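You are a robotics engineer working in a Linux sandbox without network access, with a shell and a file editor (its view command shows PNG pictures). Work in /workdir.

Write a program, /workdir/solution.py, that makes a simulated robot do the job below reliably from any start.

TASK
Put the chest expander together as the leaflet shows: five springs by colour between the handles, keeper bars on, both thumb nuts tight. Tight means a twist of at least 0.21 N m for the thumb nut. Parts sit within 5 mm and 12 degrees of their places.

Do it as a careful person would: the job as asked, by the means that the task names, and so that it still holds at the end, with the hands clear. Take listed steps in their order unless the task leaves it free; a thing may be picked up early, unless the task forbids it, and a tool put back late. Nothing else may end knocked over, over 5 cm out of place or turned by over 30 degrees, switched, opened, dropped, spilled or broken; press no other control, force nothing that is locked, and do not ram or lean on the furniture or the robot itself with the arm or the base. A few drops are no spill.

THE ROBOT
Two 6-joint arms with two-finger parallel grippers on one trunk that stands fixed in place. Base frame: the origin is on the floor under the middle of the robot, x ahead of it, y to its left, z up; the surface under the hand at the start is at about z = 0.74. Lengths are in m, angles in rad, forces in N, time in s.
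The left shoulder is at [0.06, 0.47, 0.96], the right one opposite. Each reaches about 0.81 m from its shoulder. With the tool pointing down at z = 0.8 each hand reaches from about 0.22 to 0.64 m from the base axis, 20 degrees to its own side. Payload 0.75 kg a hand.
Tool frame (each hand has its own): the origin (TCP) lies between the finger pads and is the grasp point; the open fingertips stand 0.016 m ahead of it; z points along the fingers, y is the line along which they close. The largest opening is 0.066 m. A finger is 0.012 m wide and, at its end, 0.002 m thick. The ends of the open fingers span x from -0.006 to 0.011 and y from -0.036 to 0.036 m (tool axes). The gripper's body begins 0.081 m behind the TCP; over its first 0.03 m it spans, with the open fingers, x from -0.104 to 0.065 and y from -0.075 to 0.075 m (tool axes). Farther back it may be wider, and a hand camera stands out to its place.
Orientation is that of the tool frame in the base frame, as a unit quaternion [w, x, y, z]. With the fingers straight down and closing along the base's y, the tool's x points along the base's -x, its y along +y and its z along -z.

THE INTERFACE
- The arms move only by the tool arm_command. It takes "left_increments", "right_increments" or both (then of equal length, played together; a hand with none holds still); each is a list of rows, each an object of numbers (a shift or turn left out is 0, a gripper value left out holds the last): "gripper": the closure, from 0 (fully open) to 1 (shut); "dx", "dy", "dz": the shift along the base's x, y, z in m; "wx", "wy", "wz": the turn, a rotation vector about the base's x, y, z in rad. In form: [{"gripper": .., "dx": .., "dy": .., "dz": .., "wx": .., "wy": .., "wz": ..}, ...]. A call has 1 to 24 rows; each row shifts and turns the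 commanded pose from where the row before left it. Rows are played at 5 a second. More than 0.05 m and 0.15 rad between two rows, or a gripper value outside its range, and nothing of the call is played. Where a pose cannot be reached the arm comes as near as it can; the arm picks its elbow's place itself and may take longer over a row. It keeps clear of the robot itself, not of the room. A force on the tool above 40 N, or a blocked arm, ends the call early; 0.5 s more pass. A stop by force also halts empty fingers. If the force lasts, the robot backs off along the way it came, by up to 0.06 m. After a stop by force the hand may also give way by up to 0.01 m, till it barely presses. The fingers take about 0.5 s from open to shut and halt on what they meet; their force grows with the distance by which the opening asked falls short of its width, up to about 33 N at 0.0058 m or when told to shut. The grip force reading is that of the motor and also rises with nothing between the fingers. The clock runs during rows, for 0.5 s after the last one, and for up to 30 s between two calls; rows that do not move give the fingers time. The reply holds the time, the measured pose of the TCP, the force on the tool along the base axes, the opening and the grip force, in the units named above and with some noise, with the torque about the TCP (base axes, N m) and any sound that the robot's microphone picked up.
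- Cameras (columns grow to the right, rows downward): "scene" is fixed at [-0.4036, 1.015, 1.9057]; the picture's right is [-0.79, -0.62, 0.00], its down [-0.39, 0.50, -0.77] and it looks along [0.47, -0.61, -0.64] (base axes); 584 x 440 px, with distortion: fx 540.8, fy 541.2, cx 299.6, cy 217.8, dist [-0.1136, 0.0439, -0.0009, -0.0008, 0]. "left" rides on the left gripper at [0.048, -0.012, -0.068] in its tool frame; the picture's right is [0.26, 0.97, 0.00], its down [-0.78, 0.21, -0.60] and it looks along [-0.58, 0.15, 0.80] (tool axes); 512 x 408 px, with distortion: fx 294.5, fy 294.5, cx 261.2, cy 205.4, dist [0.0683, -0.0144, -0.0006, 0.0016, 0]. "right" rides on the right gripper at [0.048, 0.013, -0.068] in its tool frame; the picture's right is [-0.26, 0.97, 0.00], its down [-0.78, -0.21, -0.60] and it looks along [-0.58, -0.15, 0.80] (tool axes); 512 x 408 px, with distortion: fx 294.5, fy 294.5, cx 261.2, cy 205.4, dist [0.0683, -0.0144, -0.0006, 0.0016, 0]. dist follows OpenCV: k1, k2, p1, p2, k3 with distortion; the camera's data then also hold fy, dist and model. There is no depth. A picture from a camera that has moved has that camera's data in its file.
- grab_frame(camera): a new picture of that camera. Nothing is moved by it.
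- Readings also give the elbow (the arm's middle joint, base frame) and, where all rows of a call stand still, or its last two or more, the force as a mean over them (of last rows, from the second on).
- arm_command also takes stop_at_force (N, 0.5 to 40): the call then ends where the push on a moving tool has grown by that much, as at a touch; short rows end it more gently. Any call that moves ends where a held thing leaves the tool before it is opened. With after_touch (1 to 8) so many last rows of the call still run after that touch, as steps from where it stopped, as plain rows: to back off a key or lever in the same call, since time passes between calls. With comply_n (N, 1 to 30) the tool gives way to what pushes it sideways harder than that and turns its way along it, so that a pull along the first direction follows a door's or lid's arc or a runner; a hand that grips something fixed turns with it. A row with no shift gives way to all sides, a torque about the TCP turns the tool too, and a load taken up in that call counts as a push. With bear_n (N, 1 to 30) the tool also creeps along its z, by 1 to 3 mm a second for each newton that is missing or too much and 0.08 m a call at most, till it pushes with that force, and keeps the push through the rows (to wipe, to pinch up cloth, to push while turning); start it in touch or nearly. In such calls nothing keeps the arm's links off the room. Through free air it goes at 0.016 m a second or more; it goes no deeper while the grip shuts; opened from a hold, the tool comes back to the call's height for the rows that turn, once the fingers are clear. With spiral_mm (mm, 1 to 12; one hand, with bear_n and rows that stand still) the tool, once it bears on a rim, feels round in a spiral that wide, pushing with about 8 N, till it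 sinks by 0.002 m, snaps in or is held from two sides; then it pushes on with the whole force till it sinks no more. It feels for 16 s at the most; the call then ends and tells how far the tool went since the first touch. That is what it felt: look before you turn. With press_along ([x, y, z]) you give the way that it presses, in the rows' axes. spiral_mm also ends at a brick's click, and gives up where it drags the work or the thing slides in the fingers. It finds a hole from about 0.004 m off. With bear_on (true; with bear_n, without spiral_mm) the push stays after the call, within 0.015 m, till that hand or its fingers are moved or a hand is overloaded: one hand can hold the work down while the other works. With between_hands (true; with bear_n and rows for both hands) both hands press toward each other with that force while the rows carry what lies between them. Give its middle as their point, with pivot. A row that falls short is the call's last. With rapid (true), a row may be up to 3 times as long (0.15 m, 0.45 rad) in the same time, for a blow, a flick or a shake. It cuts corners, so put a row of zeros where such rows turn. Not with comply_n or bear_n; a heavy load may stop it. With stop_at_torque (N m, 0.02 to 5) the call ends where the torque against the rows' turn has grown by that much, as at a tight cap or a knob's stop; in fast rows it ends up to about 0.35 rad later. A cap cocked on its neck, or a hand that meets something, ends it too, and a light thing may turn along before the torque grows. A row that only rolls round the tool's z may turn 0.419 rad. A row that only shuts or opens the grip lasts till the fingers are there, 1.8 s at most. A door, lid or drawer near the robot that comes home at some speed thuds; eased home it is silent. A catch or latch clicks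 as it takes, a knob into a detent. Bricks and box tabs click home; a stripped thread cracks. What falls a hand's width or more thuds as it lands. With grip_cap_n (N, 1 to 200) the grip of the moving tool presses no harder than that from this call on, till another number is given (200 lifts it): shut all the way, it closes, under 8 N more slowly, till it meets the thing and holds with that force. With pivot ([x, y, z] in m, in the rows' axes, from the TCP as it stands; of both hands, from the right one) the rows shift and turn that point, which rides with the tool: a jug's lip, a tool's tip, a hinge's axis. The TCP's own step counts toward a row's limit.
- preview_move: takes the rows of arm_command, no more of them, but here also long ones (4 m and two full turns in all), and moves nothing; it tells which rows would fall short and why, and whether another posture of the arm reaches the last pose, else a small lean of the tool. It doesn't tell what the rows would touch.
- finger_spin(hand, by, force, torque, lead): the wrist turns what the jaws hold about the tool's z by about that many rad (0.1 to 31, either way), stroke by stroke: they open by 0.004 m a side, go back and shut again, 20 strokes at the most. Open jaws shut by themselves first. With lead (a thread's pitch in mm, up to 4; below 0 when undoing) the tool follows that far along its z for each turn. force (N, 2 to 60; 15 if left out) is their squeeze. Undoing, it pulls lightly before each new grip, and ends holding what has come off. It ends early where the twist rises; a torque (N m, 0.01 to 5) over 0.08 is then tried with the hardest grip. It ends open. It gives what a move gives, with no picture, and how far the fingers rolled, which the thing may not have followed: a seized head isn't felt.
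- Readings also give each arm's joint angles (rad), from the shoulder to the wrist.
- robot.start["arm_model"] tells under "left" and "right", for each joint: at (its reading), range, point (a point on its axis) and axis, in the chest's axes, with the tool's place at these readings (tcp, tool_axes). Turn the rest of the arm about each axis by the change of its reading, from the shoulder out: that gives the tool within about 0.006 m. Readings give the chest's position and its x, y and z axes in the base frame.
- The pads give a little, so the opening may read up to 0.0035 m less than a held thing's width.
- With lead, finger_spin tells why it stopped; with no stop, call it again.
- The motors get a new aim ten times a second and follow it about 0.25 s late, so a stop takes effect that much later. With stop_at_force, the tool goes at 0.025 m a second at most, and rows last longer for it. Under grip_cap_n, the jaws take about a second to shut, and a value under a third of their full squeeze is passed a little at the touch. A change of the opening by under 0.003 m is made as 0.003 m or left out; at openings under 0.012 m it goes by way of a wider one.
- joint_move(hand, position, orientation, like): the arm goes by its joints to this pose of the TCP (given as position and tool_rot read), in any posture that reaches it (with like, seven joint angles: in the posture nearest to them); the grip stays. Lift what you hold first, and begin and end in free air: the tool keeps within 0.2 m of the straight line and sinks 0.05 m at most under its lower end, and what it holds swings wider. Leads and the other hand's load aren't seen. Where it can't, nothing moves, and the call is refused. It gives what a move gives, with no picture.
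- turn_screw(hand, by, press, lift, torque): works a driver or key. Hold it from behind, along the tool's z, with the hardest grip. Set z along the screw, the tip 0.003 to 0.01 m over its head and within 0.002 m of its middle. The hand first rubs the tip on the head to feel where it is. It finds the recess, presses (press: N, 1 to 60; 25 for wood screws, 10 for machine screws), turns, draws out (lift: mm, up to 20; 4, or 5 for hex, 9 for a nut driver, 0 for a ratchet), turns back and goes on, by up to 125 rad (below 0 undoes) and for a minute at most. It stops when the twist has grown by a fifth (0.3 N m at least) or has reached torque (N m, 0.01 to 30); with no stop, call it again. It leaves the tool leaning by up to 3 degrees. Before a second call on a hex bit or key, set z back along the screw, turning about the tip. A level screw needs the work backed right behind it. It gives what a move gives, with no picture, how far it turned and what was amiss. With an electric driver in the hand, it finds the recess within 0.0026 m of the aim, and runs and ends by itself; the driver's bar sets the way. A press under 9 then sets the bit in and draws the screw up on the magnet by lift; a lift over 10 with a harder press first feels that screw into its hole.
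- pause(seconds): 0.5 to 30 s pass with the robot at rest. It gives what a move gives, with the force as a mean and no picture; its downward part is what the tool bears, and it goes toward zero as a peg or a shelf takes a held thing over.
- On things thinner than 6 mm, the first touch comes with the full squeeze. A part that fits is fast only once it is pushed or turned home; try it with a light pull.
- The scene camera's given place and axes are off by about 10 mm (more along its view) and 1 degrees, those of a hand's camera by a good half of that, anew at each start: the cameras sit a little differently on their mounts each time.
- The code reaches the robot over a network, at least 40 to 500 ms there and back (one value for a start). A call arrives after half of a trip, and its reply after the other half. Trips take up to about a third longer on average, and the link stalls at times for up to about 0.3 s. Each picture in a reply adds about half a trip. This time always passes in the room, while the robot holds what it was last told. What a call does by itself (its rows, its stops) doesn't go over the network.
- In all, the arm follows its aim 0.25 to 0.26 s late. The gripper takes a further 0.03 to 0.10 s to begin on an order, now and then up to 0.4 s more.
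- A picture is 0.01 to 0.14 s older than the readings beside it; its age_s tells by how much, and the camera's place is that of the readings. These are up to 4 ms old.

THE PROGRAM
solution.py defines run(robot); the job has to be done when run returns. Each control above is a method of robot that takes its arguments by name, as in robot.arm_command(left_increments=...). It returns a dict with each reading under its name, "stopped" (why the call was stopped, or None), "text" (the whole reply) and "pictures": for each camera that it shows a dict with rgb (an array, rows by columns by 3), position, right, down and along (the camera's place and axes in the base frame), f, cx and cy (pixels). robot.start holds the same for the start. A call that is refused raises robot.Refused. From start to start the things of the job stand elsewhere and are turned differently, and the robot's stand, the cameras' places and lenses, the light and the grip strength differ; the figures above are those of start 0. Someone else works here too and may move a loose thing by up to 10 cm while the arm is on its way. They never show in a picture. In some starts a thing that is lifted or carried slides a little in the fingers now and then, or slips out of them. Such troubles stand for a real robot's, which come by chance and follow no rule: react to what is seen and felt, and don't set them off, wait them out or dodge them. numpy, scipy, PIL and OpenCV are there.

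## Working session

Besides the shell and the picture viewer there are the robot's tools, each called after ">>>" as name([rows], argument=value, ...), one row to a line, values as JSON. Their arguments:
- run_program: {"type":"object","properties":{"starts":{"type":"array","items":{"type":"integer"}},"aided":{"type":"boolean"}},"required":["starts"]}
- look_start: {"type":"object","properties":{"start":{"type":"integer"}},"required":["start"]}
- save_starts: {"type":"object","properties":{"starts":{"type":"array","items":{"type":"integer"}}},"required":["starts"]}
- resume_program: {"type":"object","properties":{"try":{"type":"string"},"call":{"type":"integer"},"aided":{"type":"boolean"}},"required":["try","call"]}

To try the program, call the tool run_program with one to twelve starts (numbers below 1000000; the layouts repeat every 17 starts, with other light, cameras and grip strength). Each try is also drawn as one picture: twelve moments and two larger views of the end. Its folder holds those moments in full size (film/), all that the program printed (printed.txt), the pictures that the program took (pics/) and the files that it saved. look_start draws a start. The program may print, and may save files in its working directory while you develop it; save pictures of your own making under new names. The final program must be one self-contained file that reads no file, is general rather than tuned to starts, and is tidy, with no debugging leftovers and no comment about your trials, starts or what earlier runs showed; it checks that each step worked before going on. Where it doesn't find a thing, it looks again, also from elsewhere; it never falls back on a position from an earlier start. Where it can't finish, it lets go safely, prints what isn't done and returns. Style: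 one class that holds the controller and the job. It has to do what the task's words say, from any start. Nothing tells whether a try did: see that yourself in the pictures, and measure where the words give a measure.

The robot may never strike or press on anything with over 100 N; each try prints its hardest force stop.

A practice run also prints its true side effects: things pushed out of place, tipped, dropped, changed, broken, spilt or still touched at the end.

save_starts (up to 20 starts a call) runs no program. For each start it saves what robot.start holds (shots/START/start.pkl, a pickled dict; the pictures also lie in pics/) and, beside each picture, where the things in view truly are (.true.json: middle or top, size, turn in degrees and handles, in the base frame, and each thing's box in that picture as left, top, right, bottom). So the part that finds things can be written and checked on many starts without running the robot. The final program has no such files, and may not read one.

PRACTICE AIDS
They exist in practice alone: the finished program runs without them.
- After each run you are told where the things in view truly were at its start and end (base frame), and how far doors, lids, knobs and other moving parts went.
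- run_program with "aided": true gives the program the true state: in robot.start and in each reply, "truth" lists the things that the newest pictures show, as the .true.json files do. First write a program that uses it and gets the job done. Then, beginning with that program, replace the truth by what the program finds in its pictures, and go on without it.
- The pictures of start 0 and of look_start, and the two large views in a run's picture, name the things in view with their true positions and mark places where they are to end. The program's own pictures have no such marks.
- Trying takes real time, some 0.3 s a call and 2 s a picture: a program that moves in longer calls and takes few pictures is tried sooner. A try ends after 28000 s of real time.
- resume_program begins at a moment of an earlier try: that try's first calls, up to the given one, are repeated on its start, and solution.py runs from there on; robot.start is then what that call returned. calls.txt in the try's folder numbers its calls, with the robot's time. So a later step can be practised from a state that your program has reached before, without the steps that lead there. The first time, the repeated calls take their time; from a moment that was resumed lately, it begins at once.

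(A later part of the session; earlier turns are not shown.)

>>> run_program(starts=[265,266,267,268,269,270,271,272,273,274,275,276])

```text
start 265: the program ran to its end; ended at 1680 s after 1219 calls; force stops 0; side effects: none; picture: runs/039_start265/film.png
truly, at the start (base frame, m): expander handle middle [0.49, 0.227, 0.756], turned -83.0 degrees; expander handle middle [0.465, 0.4, 0.764], turned 95.0 degrees; yellow expander spring middle [0.542, -0.232, 0.759], turned -17.0 degrees; blue expander spring middle [0.554, -0.192, 0.759], turned -17.0 degrees; red expander spring middle [0.505, -0.353, 0.759], turned -17.0 degrees; blue expander spring middle [0.517, -0.313, 0.759], turned -17.0 degrees; yellow expander spring middle [0.529, -0.272, 0.759], turned -17.0 degrees; keeper bar middle [0.581, 0.446, 0.752], turned 5.0 degrees; keeper bar middle [0.636, 0.451, 0.752], turned 5.0 degrees; thumb nut middle [0.415, 0.502, 0.755], turned -85.0 degrees; thumb nut middle [0.484, 0.519, 0.755], turned 35.0 degrees; expander spring board middle [0.529, -0.272, 0.749], turned -107.0 degrees; expander parts board middle [0.521, 0.44, 0.744], turned -85.0 degrees
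truly, at the end (base frame, m): expander handle middle [0.417, 0.25, 0.757], turned -92.0 degrees; expander handle middle [0.404, -0.076, 0.756], turned 88.0 degrees; yellow expander spring middle [0.467, 0.083, 0.751], turned 87.0 degrees; blue expander spring middle [0.383, 0.086, 0.751], turned 87.0 degrees; red expander spring middle [0.41, 0.085, 0.751], turned 88.0 degrees; blue expander spring middle [0.438, 0.084, 0.751], turned 88.0 degrees; yellow expander spring middle [0.354, 0.087, 0.751], turned 88.0 degrees; keeper bar middle [0.405, -0.034, 0.757], turned -92.0 degrees; keeper bar middle [0.415, 0.206, 0.757], turned 88.0 degrees; thumb nut middle [0.405, -0.033, 0.769], turned -174.0 degrees; thumb nut middle [0.415, 0.207, 0.769], turned -25.0 degrees; expander parts board middle [0.521, 0.44, 0.744], turned -85.0 degrees; expander spring board middle [0.529, -0.273, 0.749], turned -107.0 degrees; massage ball middle [0.105, -0.735, 0.776], turned 90.0 degrees
Next: the first handle
Next: the second handle
Next: the second handle
Next: fetching the right keeper bar
Next: fetching the right keeper bar
Next: fetching the right thumb nut
Next: fetching the right thumb nut
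Next: spring 3 (red spring)
Next: spring 2 (blue spring)
Next: spring 4 (blue spring)
Next: spring 1 (yellow spring)
Next: spring 5 (yellow spring)
Trouble: it sits askew in the hand
Next: spring 5 (yellow spring)
Next: the left keeper bar
Next: the right keeper bar
Next: putting on the left thumb nut
Next: running down the left thumb nut
Next: tightening the left thumb nut
The left thumb nut has taken a twist of 0.37 N m.
Next: putting on the right thumb nut
Next: running down the right thumb nut
Next: tightening the right thumb nut
The right thumb nut has taken a twist of 0.41 N m.
The chest expander is put together.

start 266: the program ran to its end; ended at 862 s after 430 calls; force stops 2, the hardest at 40 N; side effects: none; picture: runs/039_start266/film.png
truly, at the start (base frame, m): expander handle middle [0.572, 0.19, 0.756], turned -96.0 degrees; expander handle middle [0.545, 0.358, 0.764], turned 4.0 degrees; yellow expander spring middle [0.64, -0.274, 0.759], turned 1.0 degrees; blue expander spring middle [0.639, -0.232, 0.759], turned 1.0 degrees; red expander spring middle [0.643, -0.4, 0.759], turned 1.0 degrees; blue expander spring middle [0.642, -0.358, 0.759], turned 1.0 degrees; yellow expander spring middle [0.641, -0.316, 0.759], turned 1.0 degrees; keeper bar middle [0.647, 0.399, 0.752], turned 3.0 degrees; keeper bar middle [0.702, 0.402, 0.752], turned 3.0 degrees; thumb nut middle [0.484, 0.462, 0.755], turned -87.0 degrees; thumb nut middle [0.558, 0.466, 0.755], turned -87.0 degrees; expander parts board middle [0.587, 0.396, 0.744], turned -87.0 degrees; massage ball middle [0.155, -0.785, 0.776], turned 90.0 degrees; massage ball middle [0.086, -0.716, 0.776], turned 90.0 degrees; felt tray middle [0.12, -0.75,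 0.755], turned 90.0 degrees
truly, at the end (base frame, m): expander handle middle [0.462, 0.195, 0.756], turned -89.0 degrees; expander handle middle [0.467, -0.133, 0.756], turned 91.0 degrees; yellow expander spring middle [0.64, -0.274, 0.759], turned 1.0 degrees; blue expander spring middle [0.639, -0.232, 0.759], turned 1.0 degrees; red expander spring middle [0.643, -0.4, 0.759], turned 1.0 degrees; blue expander spring middle [0.642, -0.358, 0.759], turned 1.0 degrees; yellow expander spring middle [0.641, -0.316, 0.759], turned 1.0 degrees; keeper bar middle [0.649, 0.399, 0.752], turned 3.0 degrees; keeper bar middle [0.74, 0.403, 0.75], turned 3.0 degrees; thumb nut middle [0.485, 0.462, 0.755], turned -87.0 degrees; thumb nut middle [0.56, 0.466, 0.755], turned -87.0 degrees; expander parts board middle [0.589, 0.395, 0.744], turned -87.0 degrees; expander spring board middle [0.641, -0.316, 0.749], turned -89.0 degrees
Next: the first handle
Next: the second handle
Next: the second handle
Next: fetching the left keeper bar
Trouble: the fingers missed it
Next: fetching the left keeper bar
Trouble: the left hand cannot reach [0.71 0.4  0.79]
Next: fetching the left keeper bar
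Trouble: the fingers missed it
Next: fetching the left keeper bar
Trouble: the left hand cannot reach [0.72 0.39 0.77]
Next: fetching the left keeper bar
Trouble: the fingers missed it
Trouble: a keeper bar is not to be seen
Trouble: a keeper bar is not to be seen
Trouble: a keeper bar is not to be seen
Trouble: a keeper bar is not to be seen
Trouble: a keeper bar is not to be seen
Not done: fetching the left keeper bar, fetching the right keeper bar, fetching the right thumb nut, spring 3 (red spring), spring 2 (blue spring), spring 4 (blue spring), spring 1 (yellow spring), spring 5 (yellow spring), the left keeper bar, the right keeper bar, putting on the left thumb nut, running down the left thumb nut, tightening the left thumb nut, putting on the right thumb nut, running down the right thumb nut, tightening the right thumb nut

start 267: the program ran to its end; ended at 2021 s after 1326 calls; force stops 0; side effects: none; picture: runs/039_start267/film.png
truly, at the start (base frame, m): expander handle middle [0.415, 0.074, 0.756], turned -81.0 degrees; expander handle middle [0.376, 0.238, 0.764], turned -1.0 degrees; yellow expander spring middle [0.437, -0.373, 0.759], turned -15.0 degrees; blue expander spring middle [0.448, -0.333, 0.759], turned -15.0 degrees; red expander spring middle [0.394, -0.506, 0.759], turned 165.0 degrees; blue expander spring middle [0.415, -0.454, 0.759], turned -15.0 degrees; yellow expander spring middle [0.426, -0.414, 0.759], turned -15.0 degrees; keeper bar middle [0.499, 0.276, 0.752], turned 1.0 degrees; keeper bar middle [0.554, 0.276, 0.752], turned 1.0 degrees; thumb nut middle [0.338, 0.346, 0.755], turned -89.0 degrees; thumb nut middle [0.413, 0.347, 0.755], turned -89.0 degrees; expander spring board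 middle [0.426, -0.414, 0.749], turned -105.0 degrees; expander parts board middle [0.439, 0.275, 0.744], turned -89.0 degrees
truly, at the end (base frame, m): expander handle middle [0.43, 0.106, 0.756], turned -90.0 degrees; expander handle middle [0.433, -0.219, 0.756], turned 90.0 degrees; yellow expander spring middle [0.488, -0.057, 0.751], turned 90.0 degrees; blue expander spring middle [0.461, -0.057, 0.751], turned 90.0 degrees; red expander spring middle [0.433, -0.058, 0.751], turned -90.0 degrees; blue expander spring middle [0.404, -0.058, 0.751], turned 90.0 degrees; yellow expander spring middle [0.376, -0.059, 0.751], turned 91.0 degrees; keeper bar middle [0.433, -0.177, 0.757], turned -90.0 degrees; keeper bar middle [0.43, 0.063, 0.757], turned 90.0 degrees; thumb nut middle [0.433, -0.176, 0.769], turned 176.0 degrees; thumb nut middle [0.431, 0.063, 0.769], turned -145.0 degrees; expander spring board middle [0.426, -0.414, 0.749], turned -105.0 degrees; expander parts board middle [0.439, 0.278, 0.744], turned -90.0 degrees
Next: the first handle
Next: the second handle
Next: the second handle
Next: fetching the right keeper bar
Next: the second handle
Next: fetching the right keeper bar
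Next: fetching the right thumb nut
Next: fetching the right thumb nut
Next: spring 3 (red spring)
Next: spring 2 (blue spring)
Next: spring 4 (blue spring)
Trouble: stopped in row 8 (right hand): the held thing left the tool; the commanded pose is now the measured one
Next: spring 4 (blue spring)
Next: spring 1 (yellow spring)
Next: spring 5 (yellow spring)
Next: the left keeper bar
Next: the right keeper bar
Next: putting on the left thumb nut
Next: running down the left thumb nut
Next: tightening the left thumb nut
The left thumb nut has taken a twist of 0.37 N m.
Next: putting on the right thumb nut
Next: running down the right thumb nut
Next: tightening the right thumb nut
The right thumb nut has taken a twist of 0.37 N m.
The chest expander is put together.

start 268: the program ran to its end; ended at 1960 s after 1341 calls; force stops 0; side effects: none; picture: runs/039_start268/film.png
truly, at the start (base frame, m): expander handle middle [0.555, 0.175, 0.756], turned -97.0 degrees; expander handle middle [0.52, 0.345, 0.764], turned 90.0 degrees; yellow expander spring middle [0.597, -0.282, 0.759], turned 1.0 degrees; blue expander spring middle [0.597, -0.24, 0.759], turned 1.0 degrees; red expander spring middle [0.6, -0.408, 0.759], turned 1.0 degrees; blue expander spring middle [0.599, -0.366, 0.759], turned 1.0 degrees; yellow expander spring middle [0.598, -0.324, 0.759], turned 1.0 degrees; keeper bar middle [0.64, 0.38, 0.752], turned 0.0 degrees; keeper bar middle [0.695, 0.38, 0.752], turned 0.0 degrees; thumb nut middle [0.48, 0.452, 0.755], turned -90.0 degrees; thumb nut middle [0.546, 0.462, 0.755], turned 145.0 degrees; massage ball middle [0.155, -0.785, 0.776], turned 90.0 degrees; expander parts board middle [0.58, 0.38, 0.744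], turned -90.0 degrees; felt tray middle [0.12, -0.75, 0.755], turned 90.0 degrees; massage ball middle [0.086, -0.716, 0.776], turned 90.0 degrees
truly, at the end (base frame, m): expander handle middle [0.472, 0.185, 0.756], turned -91.0 degrees; expander handle middle [0.46, -0.141, 0.756], turned 89.0 degrees; yellow expander spring middle [0.522, 0.02, 0.751], turned 88.0 degrees; blue expander spring middle [0.494, 0.02, 0.751], turned 88.0 degrees; red expander spring middle [0.466, 0.021, 0.751], turned 88.0 degrees; blue expander spring middle [0.438, 0.021, 0.751], turned 88.0 degrees; yellow expander spring middle [0.41, 0.022, 0.751], turned 88.0 degrees; keeper bar middle [0.461, -0.098, 0.757], turned -91.0 degrees; keeper bar middle [0.47, 0.141, 0.757], turned 88.0 degrees; thumb nut middle [0.461, -0.098, 0.769], turned 164.0 degrees; thumb nut middle [0.471, 0.142, 0.769], turned 88.0 degrees; expander parts board middle [0.58, 0.38, 0.744], turned -90.0 degrees; expander spring board middle [0.598, -0.324, 0.749], turned -89.0 degrees; massage ball middle [0.086, -0.716, 0.776], turned 90.0 degrees
Next: the first handle
Next: the second handle
Next: the second handle
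Next: fetching the left keeper bar
Next: fetching the right keeper bar
Next: fetching the right keeper bar
Trouble: the fingers do not get to it
Next: fetching the right keeper bar
Next: fetching the right thumb nut
Next: fetching the right thumb nut
Trouble: the right hand cannot reach [ 0.59 -0.48  0.77]
Next: fetching the right thumb nut
Next: spring 3 (red spring)
Next: spring 2 (blue spring)
Next: spring 4 (blue spring)
Next: spring 1 (yellow spring)
Next: spring 5 (yellow spring)
Next: the left keeper bar
Next: the right keeper bar
Next: putting on the left thumb nut
Next: running down the left thumb nut
Next: tightening the left thumb nut
The left thumb nut has taken a twist of 0.45 N m.
Next: putting on the right thumb nut
Next: running down the right thumb nut
Next: tightening the right thumb nut
Trouble: the expander is out of square
Next: tightening the right thumb nut
The right thumb nut has taken a twist of 0.38 N m.
The chest expander is put together.

start 269: the program ran to its end; ended at 2126 s after 1286 calls; force stops 0; side effects: none; picture: runs/039_start269/film.png
truly, at the start (base frame, m): expander handle middle [0.492, 0.22, 0.756], turned -148.0 degrees; expander handle middle [0.42, 0.395, 0.764], turned 90.0 degrees; yellow expander spring middle [0.488, -0.23, 0.759], turned -13.0 degrees; blue expander spring middle [0.497, -0.189, 0.759], turned -13.0 degrees; red expander spring middle [0.458, -0.353, 0.759], turned -13.0 degrees; blue expander spring middle [0.468, -0.312, 0.759], turned -13.0 degrees; yellow expander spring middle [0.478, -0.271, 0.759], turned -13.0 degrees; keeper bar middle [0.54, 0.43, 0.752], turned 0.0 degrees; keeper bar middle [0.604, 0.44, 0.752], turned -158.0 degrees; thumb nut middle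 [0.38, 0.502, 0.755], turned -90.0 degrees; thumb nut middle [0.455, 0.502, 0.755], turned -90.0 degrees; expander parts board middle [0.48, 0.43, 0.744], turned -90.0 degrees; expander spring board middle [0.478, -0.271, 0.749], turned -103.0 degrees; expander leaflet middle [0.767, 0.103, 0.873], turned -89.0 degrees
truly, at the end (base frame, m): expander handle middle [0.365, 0.258, 0.756], turned -91.0 degrees; expander handle middle [0.36, -0.068, 0.756], turned 89.0 degrees; yellow expander spring middle [0.419, 0.093, 0.751], turned 89.0 degrees; blue expander spring middle [0.391, 0.093, 0.751], turned 89.0 degrees; red expander spring middle [0.362, 0.094, 0.751], turned 89.0 degrees; blue expander spring middle [0.335, 0.094, 0.751], turned 89.0 degrees; yellow expander spring middle [0.307, 0.094, 0.751], turned 89.0 degrees; keeper bar middle [0.36, -0.025, 0.757], turned 90.0 degrees; keeper bar middle [0.365, 0.214, 0.757], turned -91.0 degrees; thumb nut middle [0.361, -0.025, 0.769], turned -165.0 degrees; thumb nut middle [0.364, 0.215, 0.769], turned -142.0 degrees; expander parts board middle [0.48, 0.43, 0.744], turned -90.0 degrees; expander spring board middle [0.478, -0.271, 0.749], turned -104.0 degrees
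Next: the first handle
Trouble: it has been moved
Next: the first handle
Next: the second handle
Next: the second handle
Next: the second handle
Next: fetching the right keeper bar
Next: fetching the right keeper bar
Next: fetching the right thumb nut
Next: fetching the right thumb nut
Next: spring 3 (red spring)
Next: spring 2 (blue spring)
Next: spring 4 (blue spring)
Next: spring 1 (yellow spring)
Next: spring 5 (yellow spring)
Next: the left keeper bar
Next: the right keeper bar
Next: putting on the left thumb nut
Next: running down the left thumb nut
Next: tightening the left thumb nut
The left thumb nut has taken a twist of 0.37 N m.
Next: putting on the right thumb nut
Next: running down the right thumb nut
Next: tightening the right thumb nut
The right thumb nut has taken a twist of 0.37 N m.
The chest expander is put together.

start 270: the program ran to its end; ended at 1572 s after 1160 calls; force stops 0; side effects: none; picture: runs/039_start270/film.png
truly, at the start (base frame, m): expander handle middle [0.435, 0.221, 0.756], turned -93.0 degrees; expander handle middle [0.428, 0.404, 0.764], turned 86.0 degrees; yellow expander spring middle [0.494, -0.235, 0.759], turned -20.0 degrees; blue expander spring middle [0.508, -0.195, 0.759], turned -20.0 degrees; red expander spring middle [0.451, -0.353, 0.759], turned -20.0 degrees; blue expander spring middle [0.466, -0.314, 0.759], turned -20.0 degrees; yellow expander spring middle [0.48, -0.274, 0.759], turned -20.0 degrees; keeper bar middle [0.55, 0.431, 0.752], turned -4.0 degrees; keeper bar middle [0.605, 0.428, 0.752], turned -4.0 degrees; thumb nut middle [0.395, 0.514, 0.755], turned -94.0 degrees; thumb nut middle [0.47, 0.509, 0.755], turned -94.0 degrees; expander spring board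 middle [0.48, -0.274, 0.749], turned -110.0 degrees; expander parts board middle [0.49, 0.435, 0.744], turned -94.0 degrees
truly, at the end (base frame, m): expander handle middle [0.372, 0.255, 0.756], turned -92.0 degrees; expander handle middle [0.356, -0.07, 0.756], turned 88.0 degrees; yellow expander spring middle [0.421, 0.089, 0.751], turned 87.0 degrees; blue expander spring middle [0.392, 0.09, 0.751], turned 87.0 degrees; red expander spring middle [0.364, 0.091, 0.751], turned 87.0 degrees; blue expander spring middle [0.337, 0.092, 0.751], turned 87.0 degrees; yellow expander spring middle [0.308, 0.093, 0.751], turned 87.0 degrees; keeper bar middle [0.358, -0.028, 0.757], turned 88.0 degrees; keeper bar middle [0.37, 0.212, 0.757], turned 87.0 degrees; thumb nut middle [0.358, -0.027, 0.769], turned 148.0 degrees; thumb nut middle [0.37, 0.212, 0.769], turned -147.0 degrees; expander parts board middle [0.49, 0.435, 0.744], turned -94.0 degrees; expander spring board middle [0.48, -0.274, 0.749], turned -110.0 degrees
Next: the first handle
Next: the second handle
Next: the second handle
Next: fetching the right keeper bar
Next: fetching the right keeper bar
Next: fetching the right thumb nut
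Next: fetching the right thumb nut
Next: spring 3 (red spring)
Next: spring 2 (blue spring)
Next: spring 4 (blue spring)
Next: spring 1 (yellow spring)
Next: spring 5 (yellow spring)
Next: the left keeper bar
Next: the right keeper bar
Next: putting on the left thumb nut
Next: running down the left thumb nut
Next: tightening the left thumb nut
The left thumb nut has taken a twist of 0.37 N m.
Next: putting on the right thumb nut
Next: running down the right thumb nut
Next: tightening the right thumb nut
The right thumb nut has taken a twist of 0.37 N m.
The chest expander is put together.

start 271: the program ran to its end; ended at 1934 s after 1230 calls; force stops 0; side effects: none; picture: runs/039_start271/film.png
truly, at the start (base frame, m): expander handle middle [0.561, 0.233, 0.756], turned -99.0 degrees; expander handle middle [0.476, 0.414, 0.764], turned 87.0 degrees; yellow expander spring middle [0.562, -0.226, 0.759], turned -12.0 degrees; blue expander spring middle [0.57, -0.185, 0.759], turned -12.0 degrees; red expander spring middle [0.536, -0.35, 0.759], turned -12.0 degrees; blue expander spring middle [0.545, -0.309, 0.759], turned -12.0 degrees; yellow expander spring middle [0.553, -0.267, 0.759], turned -12.0 degrees; keeper bar middle [0.598, 0.443, 0.752], turned -3.0 degrees; keeper bar middle [0.653, 0.44, 0.752], turned -3.0 degrees; thumb nut middle [0.434, 0.517, 0.755], turned 53.0 degrees; thumb nut middle [0.516, 0.519, 0.755], turned -93.0 degrees; expander parts board middle [0.538, 0.446, 0.744], turned -93.0 degrees; expander spring board middle [0.553, -0.267, 0.749], turned -102.0 degrees
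truly, at the end (base frame, m): expander handle middle [0.417, 0.254, 0.756], turned -91.0 degrees; expander handle middle [0.411, -0.072, 0.756], turned 89.0 degrees; yellow expander spring middle [0.471, 0.088, 0.751], turned 89.0 degrees; blue expander spring middle [0.386, 0.09, 0.751], turned 89.0 degrees; red expander spring middle [0.414, 0.089, 0.751], turned 89.0 degrees; blue expander spring middle [0.442, 0.089, 0.751], turned 89.0 degrees; yellow expander spring middle [0.358, 0.09, 0.751], turned 89.0 degrees; keeper bar middle [0.412, -0.03, 0.757], turned 89.0 degrees; keeper bar middle [0.417, 0.21, 0.757], turned 89.0 degrees; thumb nut middle [0.412, -0.029, 0.769], turned -31.0 degrees; thumb nut middle [0.417, 0.211, 0.769], turned -148.0 degrees; expander parts board middle [0.538, 0.446, 0.744], turned -93.0 degrees; expander spring board middle [0.553, -0.267, 0.749], turned -102.0 degrees
Next: the first handle
Next: the second handle
Next: the second handle
Next: fetching the left keeper bar
Next: fetching the right keeper bar
Next: fetching the right keeper bar
Next: fetching the right thumb nut
Next: fetching the right thumb nut
Next: spring 3 (red spring)
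Next: spring 2 (blue spring)
Next: spring 4 (blue spring)
Next: spring 1 (yellow spring)
Next: spring 5 (yellow spring)
Next: the left keeper bar
Next: the right keeper bar
Next: putting on the left thumb nut
Next: running down the left thumb nut
Next: tightening the left thumb nut
The left thumb nut has taken a twist of 0.33 N m.
Next: putting on the right thumb nut
Next: running down the right thumb nut
Next: tightening the right thumb nut
The right thumb nut has taken a twist of 0.36 N m.
The chest expander is put together.

start 272: the program ran to its end; ended at 1682 s after 1229 calls; force stops 0; side effects: none; picture: runs/039_start272/film.png
truly, at the start (base frame, m): expander handle middle [0.5, 0.074, 0.756], turned -95.0 degrees; expander handle middle [0.44, 0.247, 0.764], turned 82.0 degrees; yellow expander spring middle [0.476, -0.382, 0.759], turned -8.0 degrees; blue expander spring middle [0.482, -0.34, 0.759], turned -8.0 degrees; red expander spring middle [0.458, -0.507, 0.759], turned -8.0 degrees; blue expander spring middle [0.464, -0.465, 0.759], turned -8.0 degrees; yellow expander spring middle [0.47, -0.424, 0.759], turned -8.0 degrees; keeper bar middle [0.548, 0.275, 0.752], turned -4.0 degrees; keeper bar middle [0.603, 0.271, 0.752], turned -4.0 degrees; thumb nut middle [0.393, 0.358, 0.755], turned -94.0 degrees; expander spring board middle [0.47, -0.424, 0.749], turned -98.0 degrees; expander parts board middle [0.488, 0.279, 0.744], turned -94.0 degrees
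truly, at the end (base frame, m): expander handle middle [0.374, 0.096, 0.757], turned -92.0 degrees; expander handle middle [0.362, -0.23, 0.756], turned 87.0 degrees; yellow expander spring middle [0.424, -0.071, 0.751], turned 88.0 degrees; blue expander spring middle [0.396, -0.07, 0.751], turned 88.0 degrees; red expander spring middle [0.368, -0.068, 0.751], turned 88.0 degrees; blue expander spring middle [0.34, -0.067, 0.751], turned 88.0 degrees; yellow expander spring middle [0.312, -0.066, 0.751], turned 88.0 degrees; keeper bar middle [0.363, -0.187, 0.757], turned 87.0 degrees; keeper bar middle [0.373, 0.053, 0.757], turned 87.0 degrees; thumb nut middle [0.364, -0.187, 0.769], turned 167.0 degrees; thumb nut middle [0.372, 0.053, 0.769], turned 142.0 degrees; expander spring board middle [0.47, -0.424, 0.749], turned -98.0 degrees; expander parts board middle [0.488, 0.279, 0.744], turned -94.0 degrees
Next: the first handle
Trouble: it is not where it was
Next: the first handle
Next: the second handle
Next: the second handle
Next: fetching the right keeper bar
Next: fetching the right keeper bar
Trouble: stopped in row 4 (right hand): the held thing left the tool; the commanded pose is now the measured one
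Next: fetching the right keeper bar
Next: fetching the right thumb nut
Next: fetching the right thumb nut
Next: spring 3 (red spring)
Next: spring 2 (blue spring)
Next: spring 4 (blue spring)
Next: spring 1 (yellow spring)
Next: spring 5 (yellow spring)
Next: the left keeper bar
Next: the right keeper bar
Next: putting on the left thumb nut
Trouble: stopped in row 1 (left hand): the held thing left the tool; the commanded pose is now the measured one
Next: putting on the left thumb nut
Next: running down the left thumb nut
Next: tightening the left thumb nut
The left thumb nut has taken a twist of 0.37 N m.
Next: putting on the right thumb nut
Next: running down the right thumb nut
Next: tightening the right thumb nut
The right thumb nut has taken a twist of 0.42 N m.
The chest expander is put together.

start 273: the program ran to its end; ended at 1773 s after 1236 calls; force stops 0; side effects: none; picture: runs/039_start273/film.png
truly, at the start (base frame, m): expander handle middle [0.56, 0.216, 0.756], turned -99.0 degrees; expander handle middle [0.47, 0.398, 0.764], turned 89.0 degrees; yellow expander spring middle [0.524, -0.228, 0.759], turned 0.0 degrees; blue expander spring middle [0.524, -0.186, 0.759], turned 0.0 degrees; red expander spring middle [0.524, -0.354, 0.759], turned 0.0 degrees; blue expander spring middle [0.524, -0.312, 0.759], turned 0.0 degrees; yellow expander spring middle [0.524, -0.27, 0.759], turned 0.0 degrees; keeper bar middle [0.59, 0.431, 0.752], turned -1.0 degrees; keeper bar middle [0.645, 0.43, 0.752], turned -1.0 degrees; thumb nut middle [0.444, 0.504, 0.755], turned 43.0 degrees; thumb nut middle [0.496, 0.499, 0.755], turned -58.0 degrees; expander parts board middle [0.53, 0.432, 0.744], turned -91.0 degrees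; expander spring board middle [0.524, -0.27, 0.749], turned -90.0 degrees
truly, at the end (base frame, m): expander handle middle [0.407, 0.231, 0.757], turned -92.0 degrees; expander handle middle [0.397, -0.095, 0.756], turned 88.0 degrees; yellow expander spring middle [0.458, 0.065, 0.751], turned 88.0 degrees; blue expander spring middle [0.43, 0.066, 0.751], turned 88.0 degrees; red expander spring middle [0.402, 0.067, 0.751], turned 88.0 degrees; blue expander spring middle [0.374, 0.068, 0.751], turned 88.0 degrees; yellow expander spring middle [0.346, 0.068, 0.751], turned 88.0 degrees; keeper bar middle [0.398, -0.052, 0.757], turned -92.0 degrees; keeper bar middle [0.406, 0.188, 0.757], turned 88.0 degrees; thumb nut middle [0.398, -0.052, 0.769], turned -70.0 degrees; thumb nut middle [0.406, 0.188, 0.769], turned -126.0 degrees; expander parts board middle [0.53, 0.432, 0.744], turned -91.0 degrees; expander spring board middle [0.524, -0.27, 0.749], turned -90.0 degrees; massage ball middle [0.105, -0.735, 0.776], turned 90.0 degrees
Next: the first handle
Trouble: it has been moved
Next: the first handle
Next: the second handle
Next: the second handle
Next: fetching the right keeper bar
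Next: fetching the right keeper bar
Next: fetching the right thumb nut
Next: fetching the right thumb nut
Next: spring 3 (red spring)
Next: spring 2 (blue spring)
Next: spring 4 (blue spring)
Next: spring 1 (yellow spring)
Next: spring 5 (yellow spring)
Next: the left keeper bar
Next: the right keeper bar
Next: putting on the left thumb nut
Next: running down the left thumb nut
Next: tightening the left thumb nut
Trouble: the expander is out of square
Next: tightening the left thumb nut
The left thumb nut has taken a twist of 0.38 N m.
Next: putting on the right thumb nut
Next: running down the right thumb nut
Next: tightening the right thumb nut
The right thumb nut has taken a twist of 0.39 N m.
The chest expander is put together.

start 274: the program ran to its end; ended at 1988 s after 1507 calls; force stops 0; side effects: none; picture: runs/039_start274/film.png
truly, at the start (base frame, m): expander handle middle [0.535, 0.179, 0.756], turned -81.0 degrees; expander handle middle [0.485, 0.354, 0.764], turned 91.0 degrees; yellow expander spring middle [0.513, -0.278, 0.759], turned 7.0 degrees; blue expander spring middle [0.509, -0.236, 0.759], turned 7.0 degrees; red expander spring middle [0.528, -0.403, 0.759], turned 7.0 degrees; blue expander spring middle [0.523, -0.362, 0.759], turned 7.0 degrees; yellow expander spring middle [0.518, -0.32, 0.759], turned 7.0 degrees; keeper bar middle [0.605, 0.39, 0.752], turned 1.0 degrees; keeper bar middle [0.66, 0.391, 0.752], turned 1.0 degrees; thumb nut middle [0.444, 0.461, 0.755], turned -89.0 degrees; thumb nut middle [0.519, 0.461, 0.755], turned -89.0 degrees; expander parts board middle [0.545, 0.39, 0.744], turned -89.0 degrees; expander spring board middle [0.518, -0.32, 0.749], turned -83.0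 degrees
truly, at the end (base frame, m): expander handle middle [0.416, 0.174, 0.757], turned -92.0 degrees; expander handle middle [0.402, -0.152, 0.756], turned 88.0 degrees; yellow expander spring middle [0.353, 0.011, 0.751], turned 87.0 degrees; blue expander spring middle [0.437, 0.008, 0.751], turned 87.0 degrees; red expander spring middle [0.409, 0.01, 0.751], turned 87.0 degrees; blue expander spring middle [0.381, 0.01, 0.751], turned 87.0 degrees; yellow expander spring middle [0.465, 0.008, 0.751], turned 87.0 degrees; keeper bar middle [0.404, -0.109, 0.757], turned -92.0 degrees; keeper bar middle [0.415, 0.131, 0.757], turned 87.0 degrees; thumb nut middle [0.404, -0.109, 0.769], turned 173.0 degrees; thumb nut middle [0.415, 0.131, 0.769], turned -144.0 degrees; expander parts board middle [0.545, 0.39, 0.744], turned -89.0 degrees; expander spring board middle [0.518, -0.32, 0.749], turned -83.0 degrees
Next: the first handle
Trouble: it has been moved
Next: the first handle
Next: the second handle
Next: the second handle
Next: fetching the left keeper bar
Next: fetching the right keeper bar
Next: fetching the right keeper bar
Next: fetching the right thumb nut
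Next: fetching the right thumb nut
Next: spring 3 (red spring)
Next: spring 2 (blue spring)
Next: spring 4 (blue spring)
Next: spring 1 (yellow spring)
Next: spring 5 (yellow spring)
Next: the left keeper bar
Next: the right keeper bar
Next: putting on the left thumb nut
Next: running down the left thumb nut
Next: tightening the left thumb nut
Trouble: the expander is out of square
Next: tightening the left thumb nut
Trouble: the expander is out of square
Next: tightening the left thumb nut
The left thumb nut has taken a twist of 0.39 N m.
Next: putting on the right thumb nut
Next: running down the right thumb nut
Next: tightening the right thumb nut
The right thumb nut has taken a twist of 0.38 N m.
The chest expander is put together.

start 275: the program ran to its end; ended at 1560 s after 1186 calls; force stops 0; side effects: none; picture: runs/039_start275/film.png
truly, at the start (base frame, m): expander handle middle [0.464, 0.078, 0.756], turned -83.0 degrees; expander handle middle [0.365, 0.246, 0.764], turned 89.0 degrees; yellow expander spring middle [0.461, -0.386, 0.759], turned -4.0 degrees; blue expander spring middle [0.464, -0.344, 0.759], turned -4.0 degrees; red expander spring middle [0.469, -0.531, 0.755], turned 171.0 degrees; blue expander spring middle [0.455, -0.47, 0.759], turned -4.0 degrees; yellow expander spring middle [0.458, -0.428, 0.759], turned -4.0 degrees; keeper bar middle [0.485, 0.279, 0.752], turned -1.0 degrees; keeper bar middle [0.54, 0.279, 0.752], turned -1.0 degrees; thumb nut middle [0.326, 0.353, 0.755], turned -91.0 degrees; thumb nut middle [0.401, 0.352, 0.755], turned -91.0 degrees; expander spring board middle [0.458, -0.428, 0.749], turned -94.0 degrees; expander parts board middle [0.425, 0.28, 0.744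], turned -91.0 degrees; expander leaflet middle [0.719, -0.052, 0.873], turned -86.0 degrees
truly, at the end (base frame, m): expander handle middle [0.326, 0.093, 0.756], turned -90.0 degrees; expander handle middle [0.327, -0.233, 0.756], turned 90.0 degrees; yellow expander spring middle [0.382, -0.072, 0.751], turned 90.0 degrees; blue expander spring middle [0.354, -0.071, 0.751], turned 90.0 degrees; red expander spring middle [0.326, -0.072, 0.751], turned -90.0 degrees; blue expander spring middle [0.298, -0.072, 0.751], turned 90.0 degrees; yellow expander spring middle [0.27, -0.072, 0.751], turned 90.0 degrees; keeper bar middle [0.327, -0.191, 0.757], turned 90.0 degrees; keeper bar middle [0.326, 0.05, 0.757], turned 90.0 degrees; thumb nut middle [0.327, -0.19, 0.769], turned -148.0 degrees; thumb nut middle [0.326, 0.05, 0.769], turned -149.0 degrees; expander spring board middle [0.458, -0.428, 0.749], turned -94.0 degrees; expander parts board middle [0.425, 0.28, 0.744], turned -91.0 degrees
Next: the first handle
Next: the second handle
Next: the second handle
Next: fetching the right keeper bar
Next: fetching the right keeper bar
Next: fetching the right thumb nut
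Next: fetching the right thumb nut
Trouble: stopped in row 10 (right hand): the held thing left the tool; the commanded pose is now the measured one
Next: the second handle
Next: spring 3 (red spring)
Next: spring 2 (blue spring)
Next: spring 4 (blue spring)
Next: spring 1 (yellow spring)
Next: spring 5 (yellow spring)
Next: the left keeper bar
Next: the right keeper bar
Next: putting on the left thumb nut
Next: running down the left thumb nut
Next: tightening the left thumb nut
The left thumb nut has taken a twist of 0.39 N m.
Next: putting on the right thumb nut
Next: running down the right thumb nut
Next: tightening the right thumb nut
The right thumb nut has taken a twist of 0.38 N m.
The chest expander is put together.

start 276: the program ran to its end; ended at 1922 s after 1358 calls; force stops 0; side effects: none; picture: runs/039_start276/film.png
truly, at the start (base frame, m): expander handle middle [0.496, 0.242, 0.756], turned -86.0 degrees; expander handle middle [0.423, 0.403, 0.764], turned 90.0 degrees; yellow expander spring middle [0.481, -0.214, 0.759], turned -9.0 degrees; blue expander spring middle [0.487, -0.172, 0.759], turned -9.0 degrees; red expander spring middle [0.462, -0.338, 0.759], turned -9.0 degrees; blue expander spring middle [0.468, -0.297, 0.759], turned -9.0 degrees; yellow expander spring middle [0.474, -0.255, 0.759], turned -9.0 degrees; keeper bar middle [0.544, 0.437, 0.752], turned 0.0 degrees; keeper bar middle [0.599, 0.437, 0.752], turned 0.0 degrees; thumb nut middle [0.384, 0.51, 0.755], turned -90.0 degrees; thumb nut middle [0.44, 0.512, 0.755], turned 123.0 degrees; expander spring board middle [0.474, -0.255, 0.749], turned -99.0 degrees; expander parts board middle [0.484, 0.438, 0.744], turned -90.0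 degrees
truly, at the end (base frame, m): expander handle middle [0.374, 0.25, 0.757], turned -94.0 degrees; expander handle middle [0.35, -0.075, 0.756], turned 86.0 degrees; yellow expander spring middle [0.418, 0.082, 0.751], turned 86.0 degrees; blue expander spring middle [0.334, 0.088, 0.751], turned 86.0 degrees; red expander spring middle [0.362, 0.086, 0.751], turned 86.0 degrees; blue expander spring middle [0.39, 0.084, 0.751], turned 86.0 degrees; yellow expander spring middle [0.307, 0.09, 0.751], turned 86.0 degrees; keeper bar middle [0.354, -0.033, 0.757], turned 86.0 degrees; keeper bar middle [0.371, 0.207, 0.757], turned 86.0 degrees; thumb nut middle [0.354, -0.032, 0.769], turned -171.0 degrees; thumb nut middle [0.371, 0.207, 0.769], turned 49.0 degrees; expander parts board middle [0.484, 0.438, 0.744], turned -90.0 degrees; expander spring board middle [0.474, -0.255, 0.749], turned -99.0 degrees
Next: the first handle
Next: the second handle
Next: the second handle
Next: fetching the right keeper bar
Next: fetching the right keeper bar
Next: fetching the right thumb nut
Next: fetching the right thumb nut
Next: spring 3 (red spring)
Next: spring 2 (blue spring)
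Next: spring 4 (blue spring)
Next: spring 1 (yellow spring)
Next: spring 5 (yellow spring)
Next: the left keeper bar
Next: the right keeper bar
Next: putting on the left thumb nut
Next: running down the left thumb nut
Next: tightening the left thumb nut
Trouble: the expander is out of square
Next: tightening the left thumb nut
The left thumb nut has taken a twist of 0.39 N m.
Next: putting on the right thumb nut
Next: running down the right thumb nut
Next: tightening the right thumb nut
The right thumb nut has taken a twist of 0.40 N m.
The chest expander is put together.
```

```bash
cd /workdir; ls runs/039_start266 runs/039_start266/film; ls runs/039_start266/pics | wc -l; cat t11.py; head -c 1500 runs/039_start266/calls.txt; grep -n -i "stop" runs/039_start266/calls.txt | cut -c1-300 | head
```

```text
runs/039_start266:
calls.txt
film
film.png
pics
printed.txt
solution.py

runs/039_start266/film:
00_0s.png
01_34s.png
02_71s.png
03_95s.png
04_143s.png
05_204s.png
06_286s.png
07_397s.png
08_552s.png
09_650s.png
10_761s.png
11_862s.png
220
import pickle,numpy as np,sys
from dev import *
run=sys.argv[1]; a,b=map(int,sys.argv[2:4])
d=pickle.load(open(run+'/M_end.pkl','rb')); s=Dev(SimpleNamespace(start=d['start'])); s.restore(d['state'])
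m=pickle.load(open(run+'/moves.pkl','rb'))
import builtins
def pos(arm,q):
    arm.joints=q; T=s.tool(arm); return np.r_[T[:3,3]*1e3,np.degrees(yaw_of(T))].round(0).astype(int)
for r in m:
    if 'call' in r and a<=r['call']<=b:
        o=[]
        for arm in s.arms:
            e=r[arm.name]; o+= [pos(arm,e['q']),np.rint((e['aim']-e['q'])*1e3).astype(int),np.rint(e['F']).astype(int)]
        builtins.print(r['call'],r['control'][:3],'S' if r['stopped'] else ' ',*o)
builtins.print([mm(a.bias) for a in s.arms],[mm(a.band) for a in s.arms])
1 2.9 s arm_command
2 4.2 s joint_move
3 7.4 s arm_command
4 8.6 s joint_move
5 10.7 s arm_command
6 12.2 s pause
7 12.6 s grab_frame
8 16.0 s arm_command
9 17.5 s pause
10 17.9 s grab_frame
11 23.1 s arm_command
12 24.5 s pause
13 25.0 s grab_frame
14 28.7 s arm_command
15 30.3 s pause
16 30.8 s grab_frame
17 34.2 s arm_command
18 35.7 s pause
19 36.2 s grab_frame
20 40.9 s arm_command
21 42.4 s pause
22 42.9 s grab_frame
23 47.9 s arm_command
24 49.3 s pause
25 49.7 s grab_frame
26 54.4 s arm_command
27 55.9 s pause
28 56.3 s grab_frame
29 60.0 s arm_command
30 61.5 s pause
31 62.0 s grab_frame
32 64.4 s arm_command
33 65.8 s pause
34 66.2 s grab_frame
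35 69.6 s arm_command
36 71.0 s pause
37 71.6 s grab_frame
38 76.8 s arm_command
39 78.2 s pause
40 78.7 s grab_frame
41 82.5 s arm_command
42 83.9 s pause
43 84.4 s grab_frame
44 89.1 s arm_command
45 90.5 s pause
46 90.9 s grab_frame
47 95.3 s arm_command
48 96.8 s pause
49 97.4 s grab_frame
50 102.5 s arm_command
51 103.9 s pause
52 104.4 s grab_frame
53 107.7 s arm_command
54 109.3 s pause
55 109.7 s grab_frame
56 115.5 s arm_command
57 118.2 s arm_command
58 119.7 s pause
59 120.1 s grab_frame
60 123.9 s arm_command
61 125.3 s pause
62 125.8 s grab_frame
63 135.5 s arm_command
64 139.5 s arm_command
65 141.0 s pause
66 141.4 s grab_frame
67 143.2 s arm_command
68 144.7 s pause
69 145.2 s grab_frame
70 146.9 s arm_command
71 148.1 s arm_command
72 149.4 s arm_command
73 150.7 s arm_command
74 151.9 s arm_command
75 153.3 
```

View /workdir/runs/039_start266/film.png

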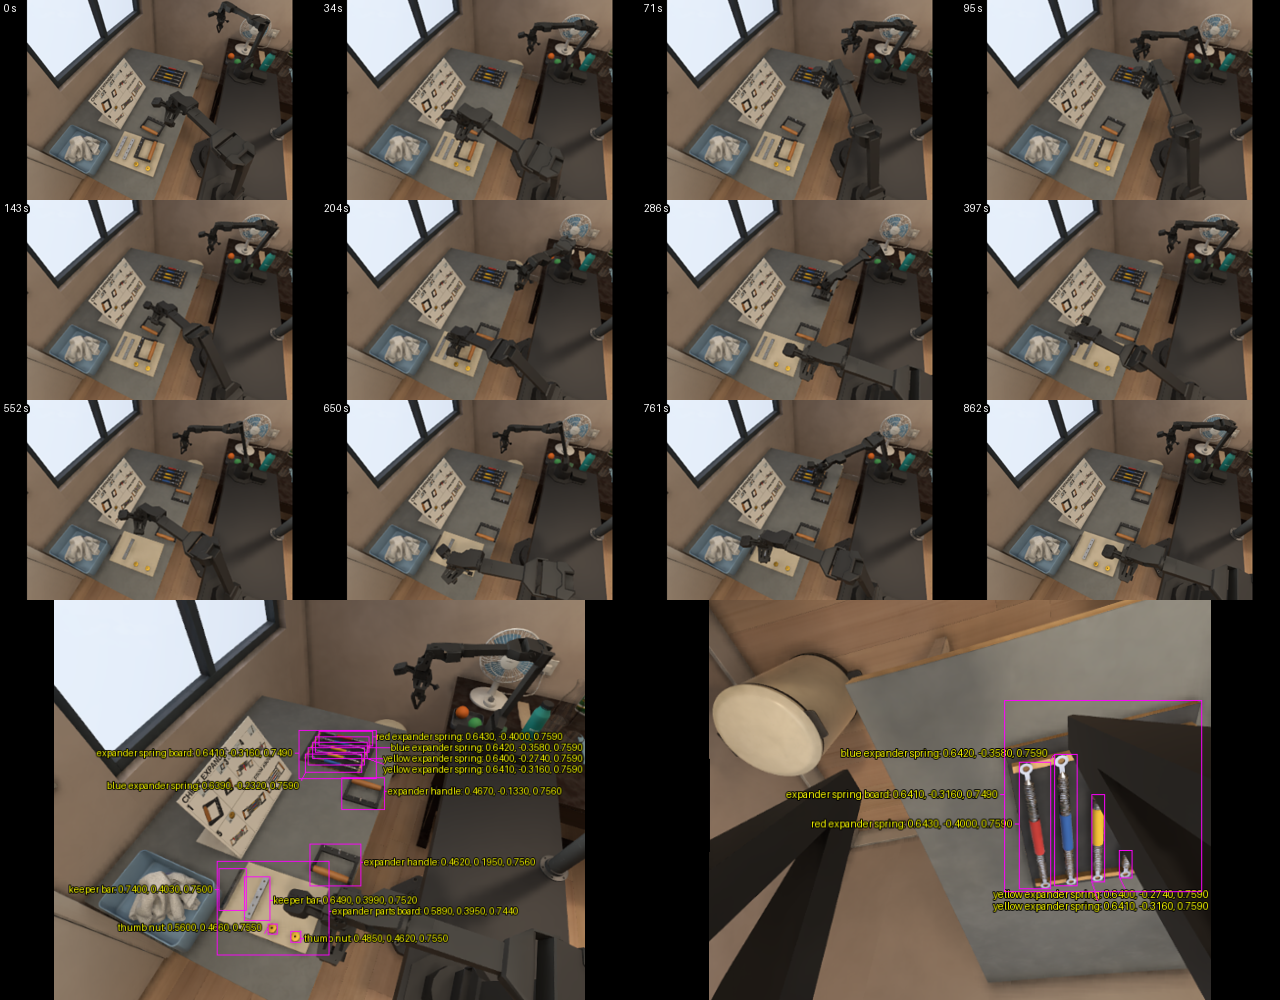

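```bash
cd /workdir; ls runs/039_start266/pics | grep png | tr '\n' ' '; echo; sed -n 195,300p runs/039_start266/calls.txt | tr '\n' ';'; cat mont.py; cat runs/039_start266/pics/$(ls runs/039_start266/pics | grep json | sed -n 50p)
```

```text
000_left.png 000_right.png 000_scene.png 008_left.png 012_left.png 017_left.png 021_left.png 025_left.png 029_left.png 033_left.png 037_left.png 041_left.png 045_right.png 049_right.png 053_right.png 057_right.png 061_right.png 065_right.png 069_right.png 073_right.png 078_right.png 082_right.png 087_left.png 091_left.png 105_left.png 114_left.png 119_right.png 124_left.png 127_left.png 147_left.png 156_left.png 162_right.png 165_right.png 181_right.png 184_left.png 191_right.png 195_left.png 198_left.png 219_left.png 223_left.png 227_left.png 230_left.png 235_left.png 238_left.png 256_left.png 259_left.png 269_left.png 272_left.png 287_left.png 290_left.png 294_left.png 297_left.png 300_left.png 303_left.png 307_left.png 310_left.png 313_right.png 316_right.png 320_right.png 323_right.png 326_right.png 329_right.png 332_left.png 336_left.png 339_left.png 342_left.png 345_left.png 348_left.png 352_right.png 355_right.png 358_right.png 361_right.png 364_right.png 368_right.png 371_left.png 374_left.png 377_left.png 380_left.png 383_left.png 387_left.png 390_right.png 393_right.png 396_right.png 399_right.png 403_right.png 406_right.png 409_left.png 412_left.png 415_left.png 419_left.png 422_left.png 425_left.png 428_right.png 431_right.png 434_right.png 438_right.png 441_right.png 444_right.png 447_left.png 450_left.png 453_left.png 456_left.png 460_left.png 463_left.png 466_right.png 469_right.png 472_right.png 475_right.png 478_right.png 482_right.png 
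195 380.1 s pause;196 380.5 s grab_frame;197 382.5 s arm_command;198 384.0 s pause;199 384.4 s grab_frame;200 386.2 s arm_command;201 387.5 s arm_command;202 388.6 s arm_command;203 389.8 s arm_command;204 391.0 s arm_command;205 392.2 s arm_command;206 393.5 s arm_command;207 394.8 s arm_command;208 397.0 s arm_command;209 398.4 s arm_command;210 403.3 s arm_command;211 404.5 s joint_move;212 405.7 s arm_command;213 406.8 s joint_move;214 412.0 s arm_command;215 413.4 s pause;216 413.8 s grab_frame;217 415.6 s arm_command;218 417.1 s pause;219 417.6 s grab_frame;220 419.3 s arm_command;221 420.6 s arm_command;222 421.7 s arm_command;223 422.8 s arm_command;224 424.8 s arm_command;225 426.1 s arm_command;226 427.9 s arm_command;227 429.4 s pause;228 429.8 s grab_frame;229 431.8 s arm_command;230 433.2 s pause;231 433.8 s grab_frame;232 435.5 s arm_command;233 436.8 s arm_command;234 437.9 s arm_command;235 439.1 s arm_command;236 440.3 s arm_command;237 441.5 s arm_command;238 442.6 s arm_command;239 444.1 s arm_command;240 445.9 s arm_command;241 448.1 s arm_command;242 449.4 s arm_command;243 454.1 s arm_command;244 455.6 s pause;245 456.1 s grab_frame;246 461.1 s arm_command;247 462.6 s pause;248 463.0 s grab_frame;249 467.5 s arm_command;250 468.9 s pause;251 469.4 s grab_frame;252 474.0 s arm_command;253 475.5 s pause;254 476.0 s grab_frame;255 480.1 s arm_command;256 481.6 s pause;257 482.1 s grab_frame;258 485.6 s arm_command;259 487.1 s pause;260 487.6 s grab_frame;261 492.8 s arm_command;262 494.2 s pause;263 494.7 s grab_frame;264 499.4 s arm_command;265 500.8 s pause;266 501.2 s grab_frame;267 505.5 s arm_command;268 506.9 s pause;269 507.4 s grab_frame;270 512.2 s arm_command;271 513.7 s pause;272 514.1 s grab_frame;273 518.5 s arm_command;274 520.0 s pause;275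 520.5 s grab_frame;276 525.8 s arm_command;277 527.4 s pause;278 527.8 s grab_frame;279 532.3 s arm_command;280 533.8 s pause;281 534.3 s grab_frame;282 539.3 s arm_command;283 540.7 s pause;284 541.1 s grab_frame;285 545.1 s arm_command;286 546.6 s pause;287 547.1 s grab_frame;288 551.6 s arm_command;289 553.0 s pause;290 553.5 s grab_frame;291 557.5 s arm_command;292 558.9 s pause;293 559.5 s grab_frame;294 563.0 s arm_command;295 564.4 s pause;296 564.9 s grab_frame;297 570.0 s arm_command;298 571.5 s pause;299 572.0 s grab_frame;300 576.7 s arm_command;import sys
from PIL import Image
def mont(files,out,cols=3,scale=1.0,rot=False,crop=None):
    ims=[Image.open(f).convert('RGB') for f in files]
    if crop: ims=[i.crop(crop) for i in ims]
    if rot: ims=[i.rotate(180) for i in ims]
    ims=[i.resize((int(i.width*scale),int(i.height*scale)),Image.LANCZOS) for i in ims]
    w=max(i.width for i in ims);h=max(i.height for i in ims)
    rows=(len(ims)+cols-1)//cols
    M=Image.new('RGB',(w*cols,h*rows))
    for k,i in enumerate(ims): M.paste(i,((k%cols)*w,(k//cols)*h))
    M.save(out)
if __name__=='__main__':
    import argparse
    p=argparse.ArgumentParser();p.add_argument('files',nargs='+');p.add_argument('-o',default='tmp/m.png');p.add_argument('-c',type=int,default=3);p.add_argument('-s',type=float,default=1);p.add_argument('-r',action='store_true');p.add_argument('--crop',type=int,nargs=4)
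    a=p.parse_args();mont(a.files,a.o,a.c,a.s,a.r,a.crop)
{"position": [0.5725, 0.3124, 0.9899], "right": [-0.5662, 0.8201, -0.082], "down": [0.5172, 0.431, 0.7394], "along": [0.6418, 0.3763, -0.6682], "f": 294.5, "cx": 261.2, "cy": 205.4, "fy": 294.5, "dist": [0.0683, -0.0144, -0.0006, 0.0016, 0], "model": "radial", "age_s": 0.022}
```

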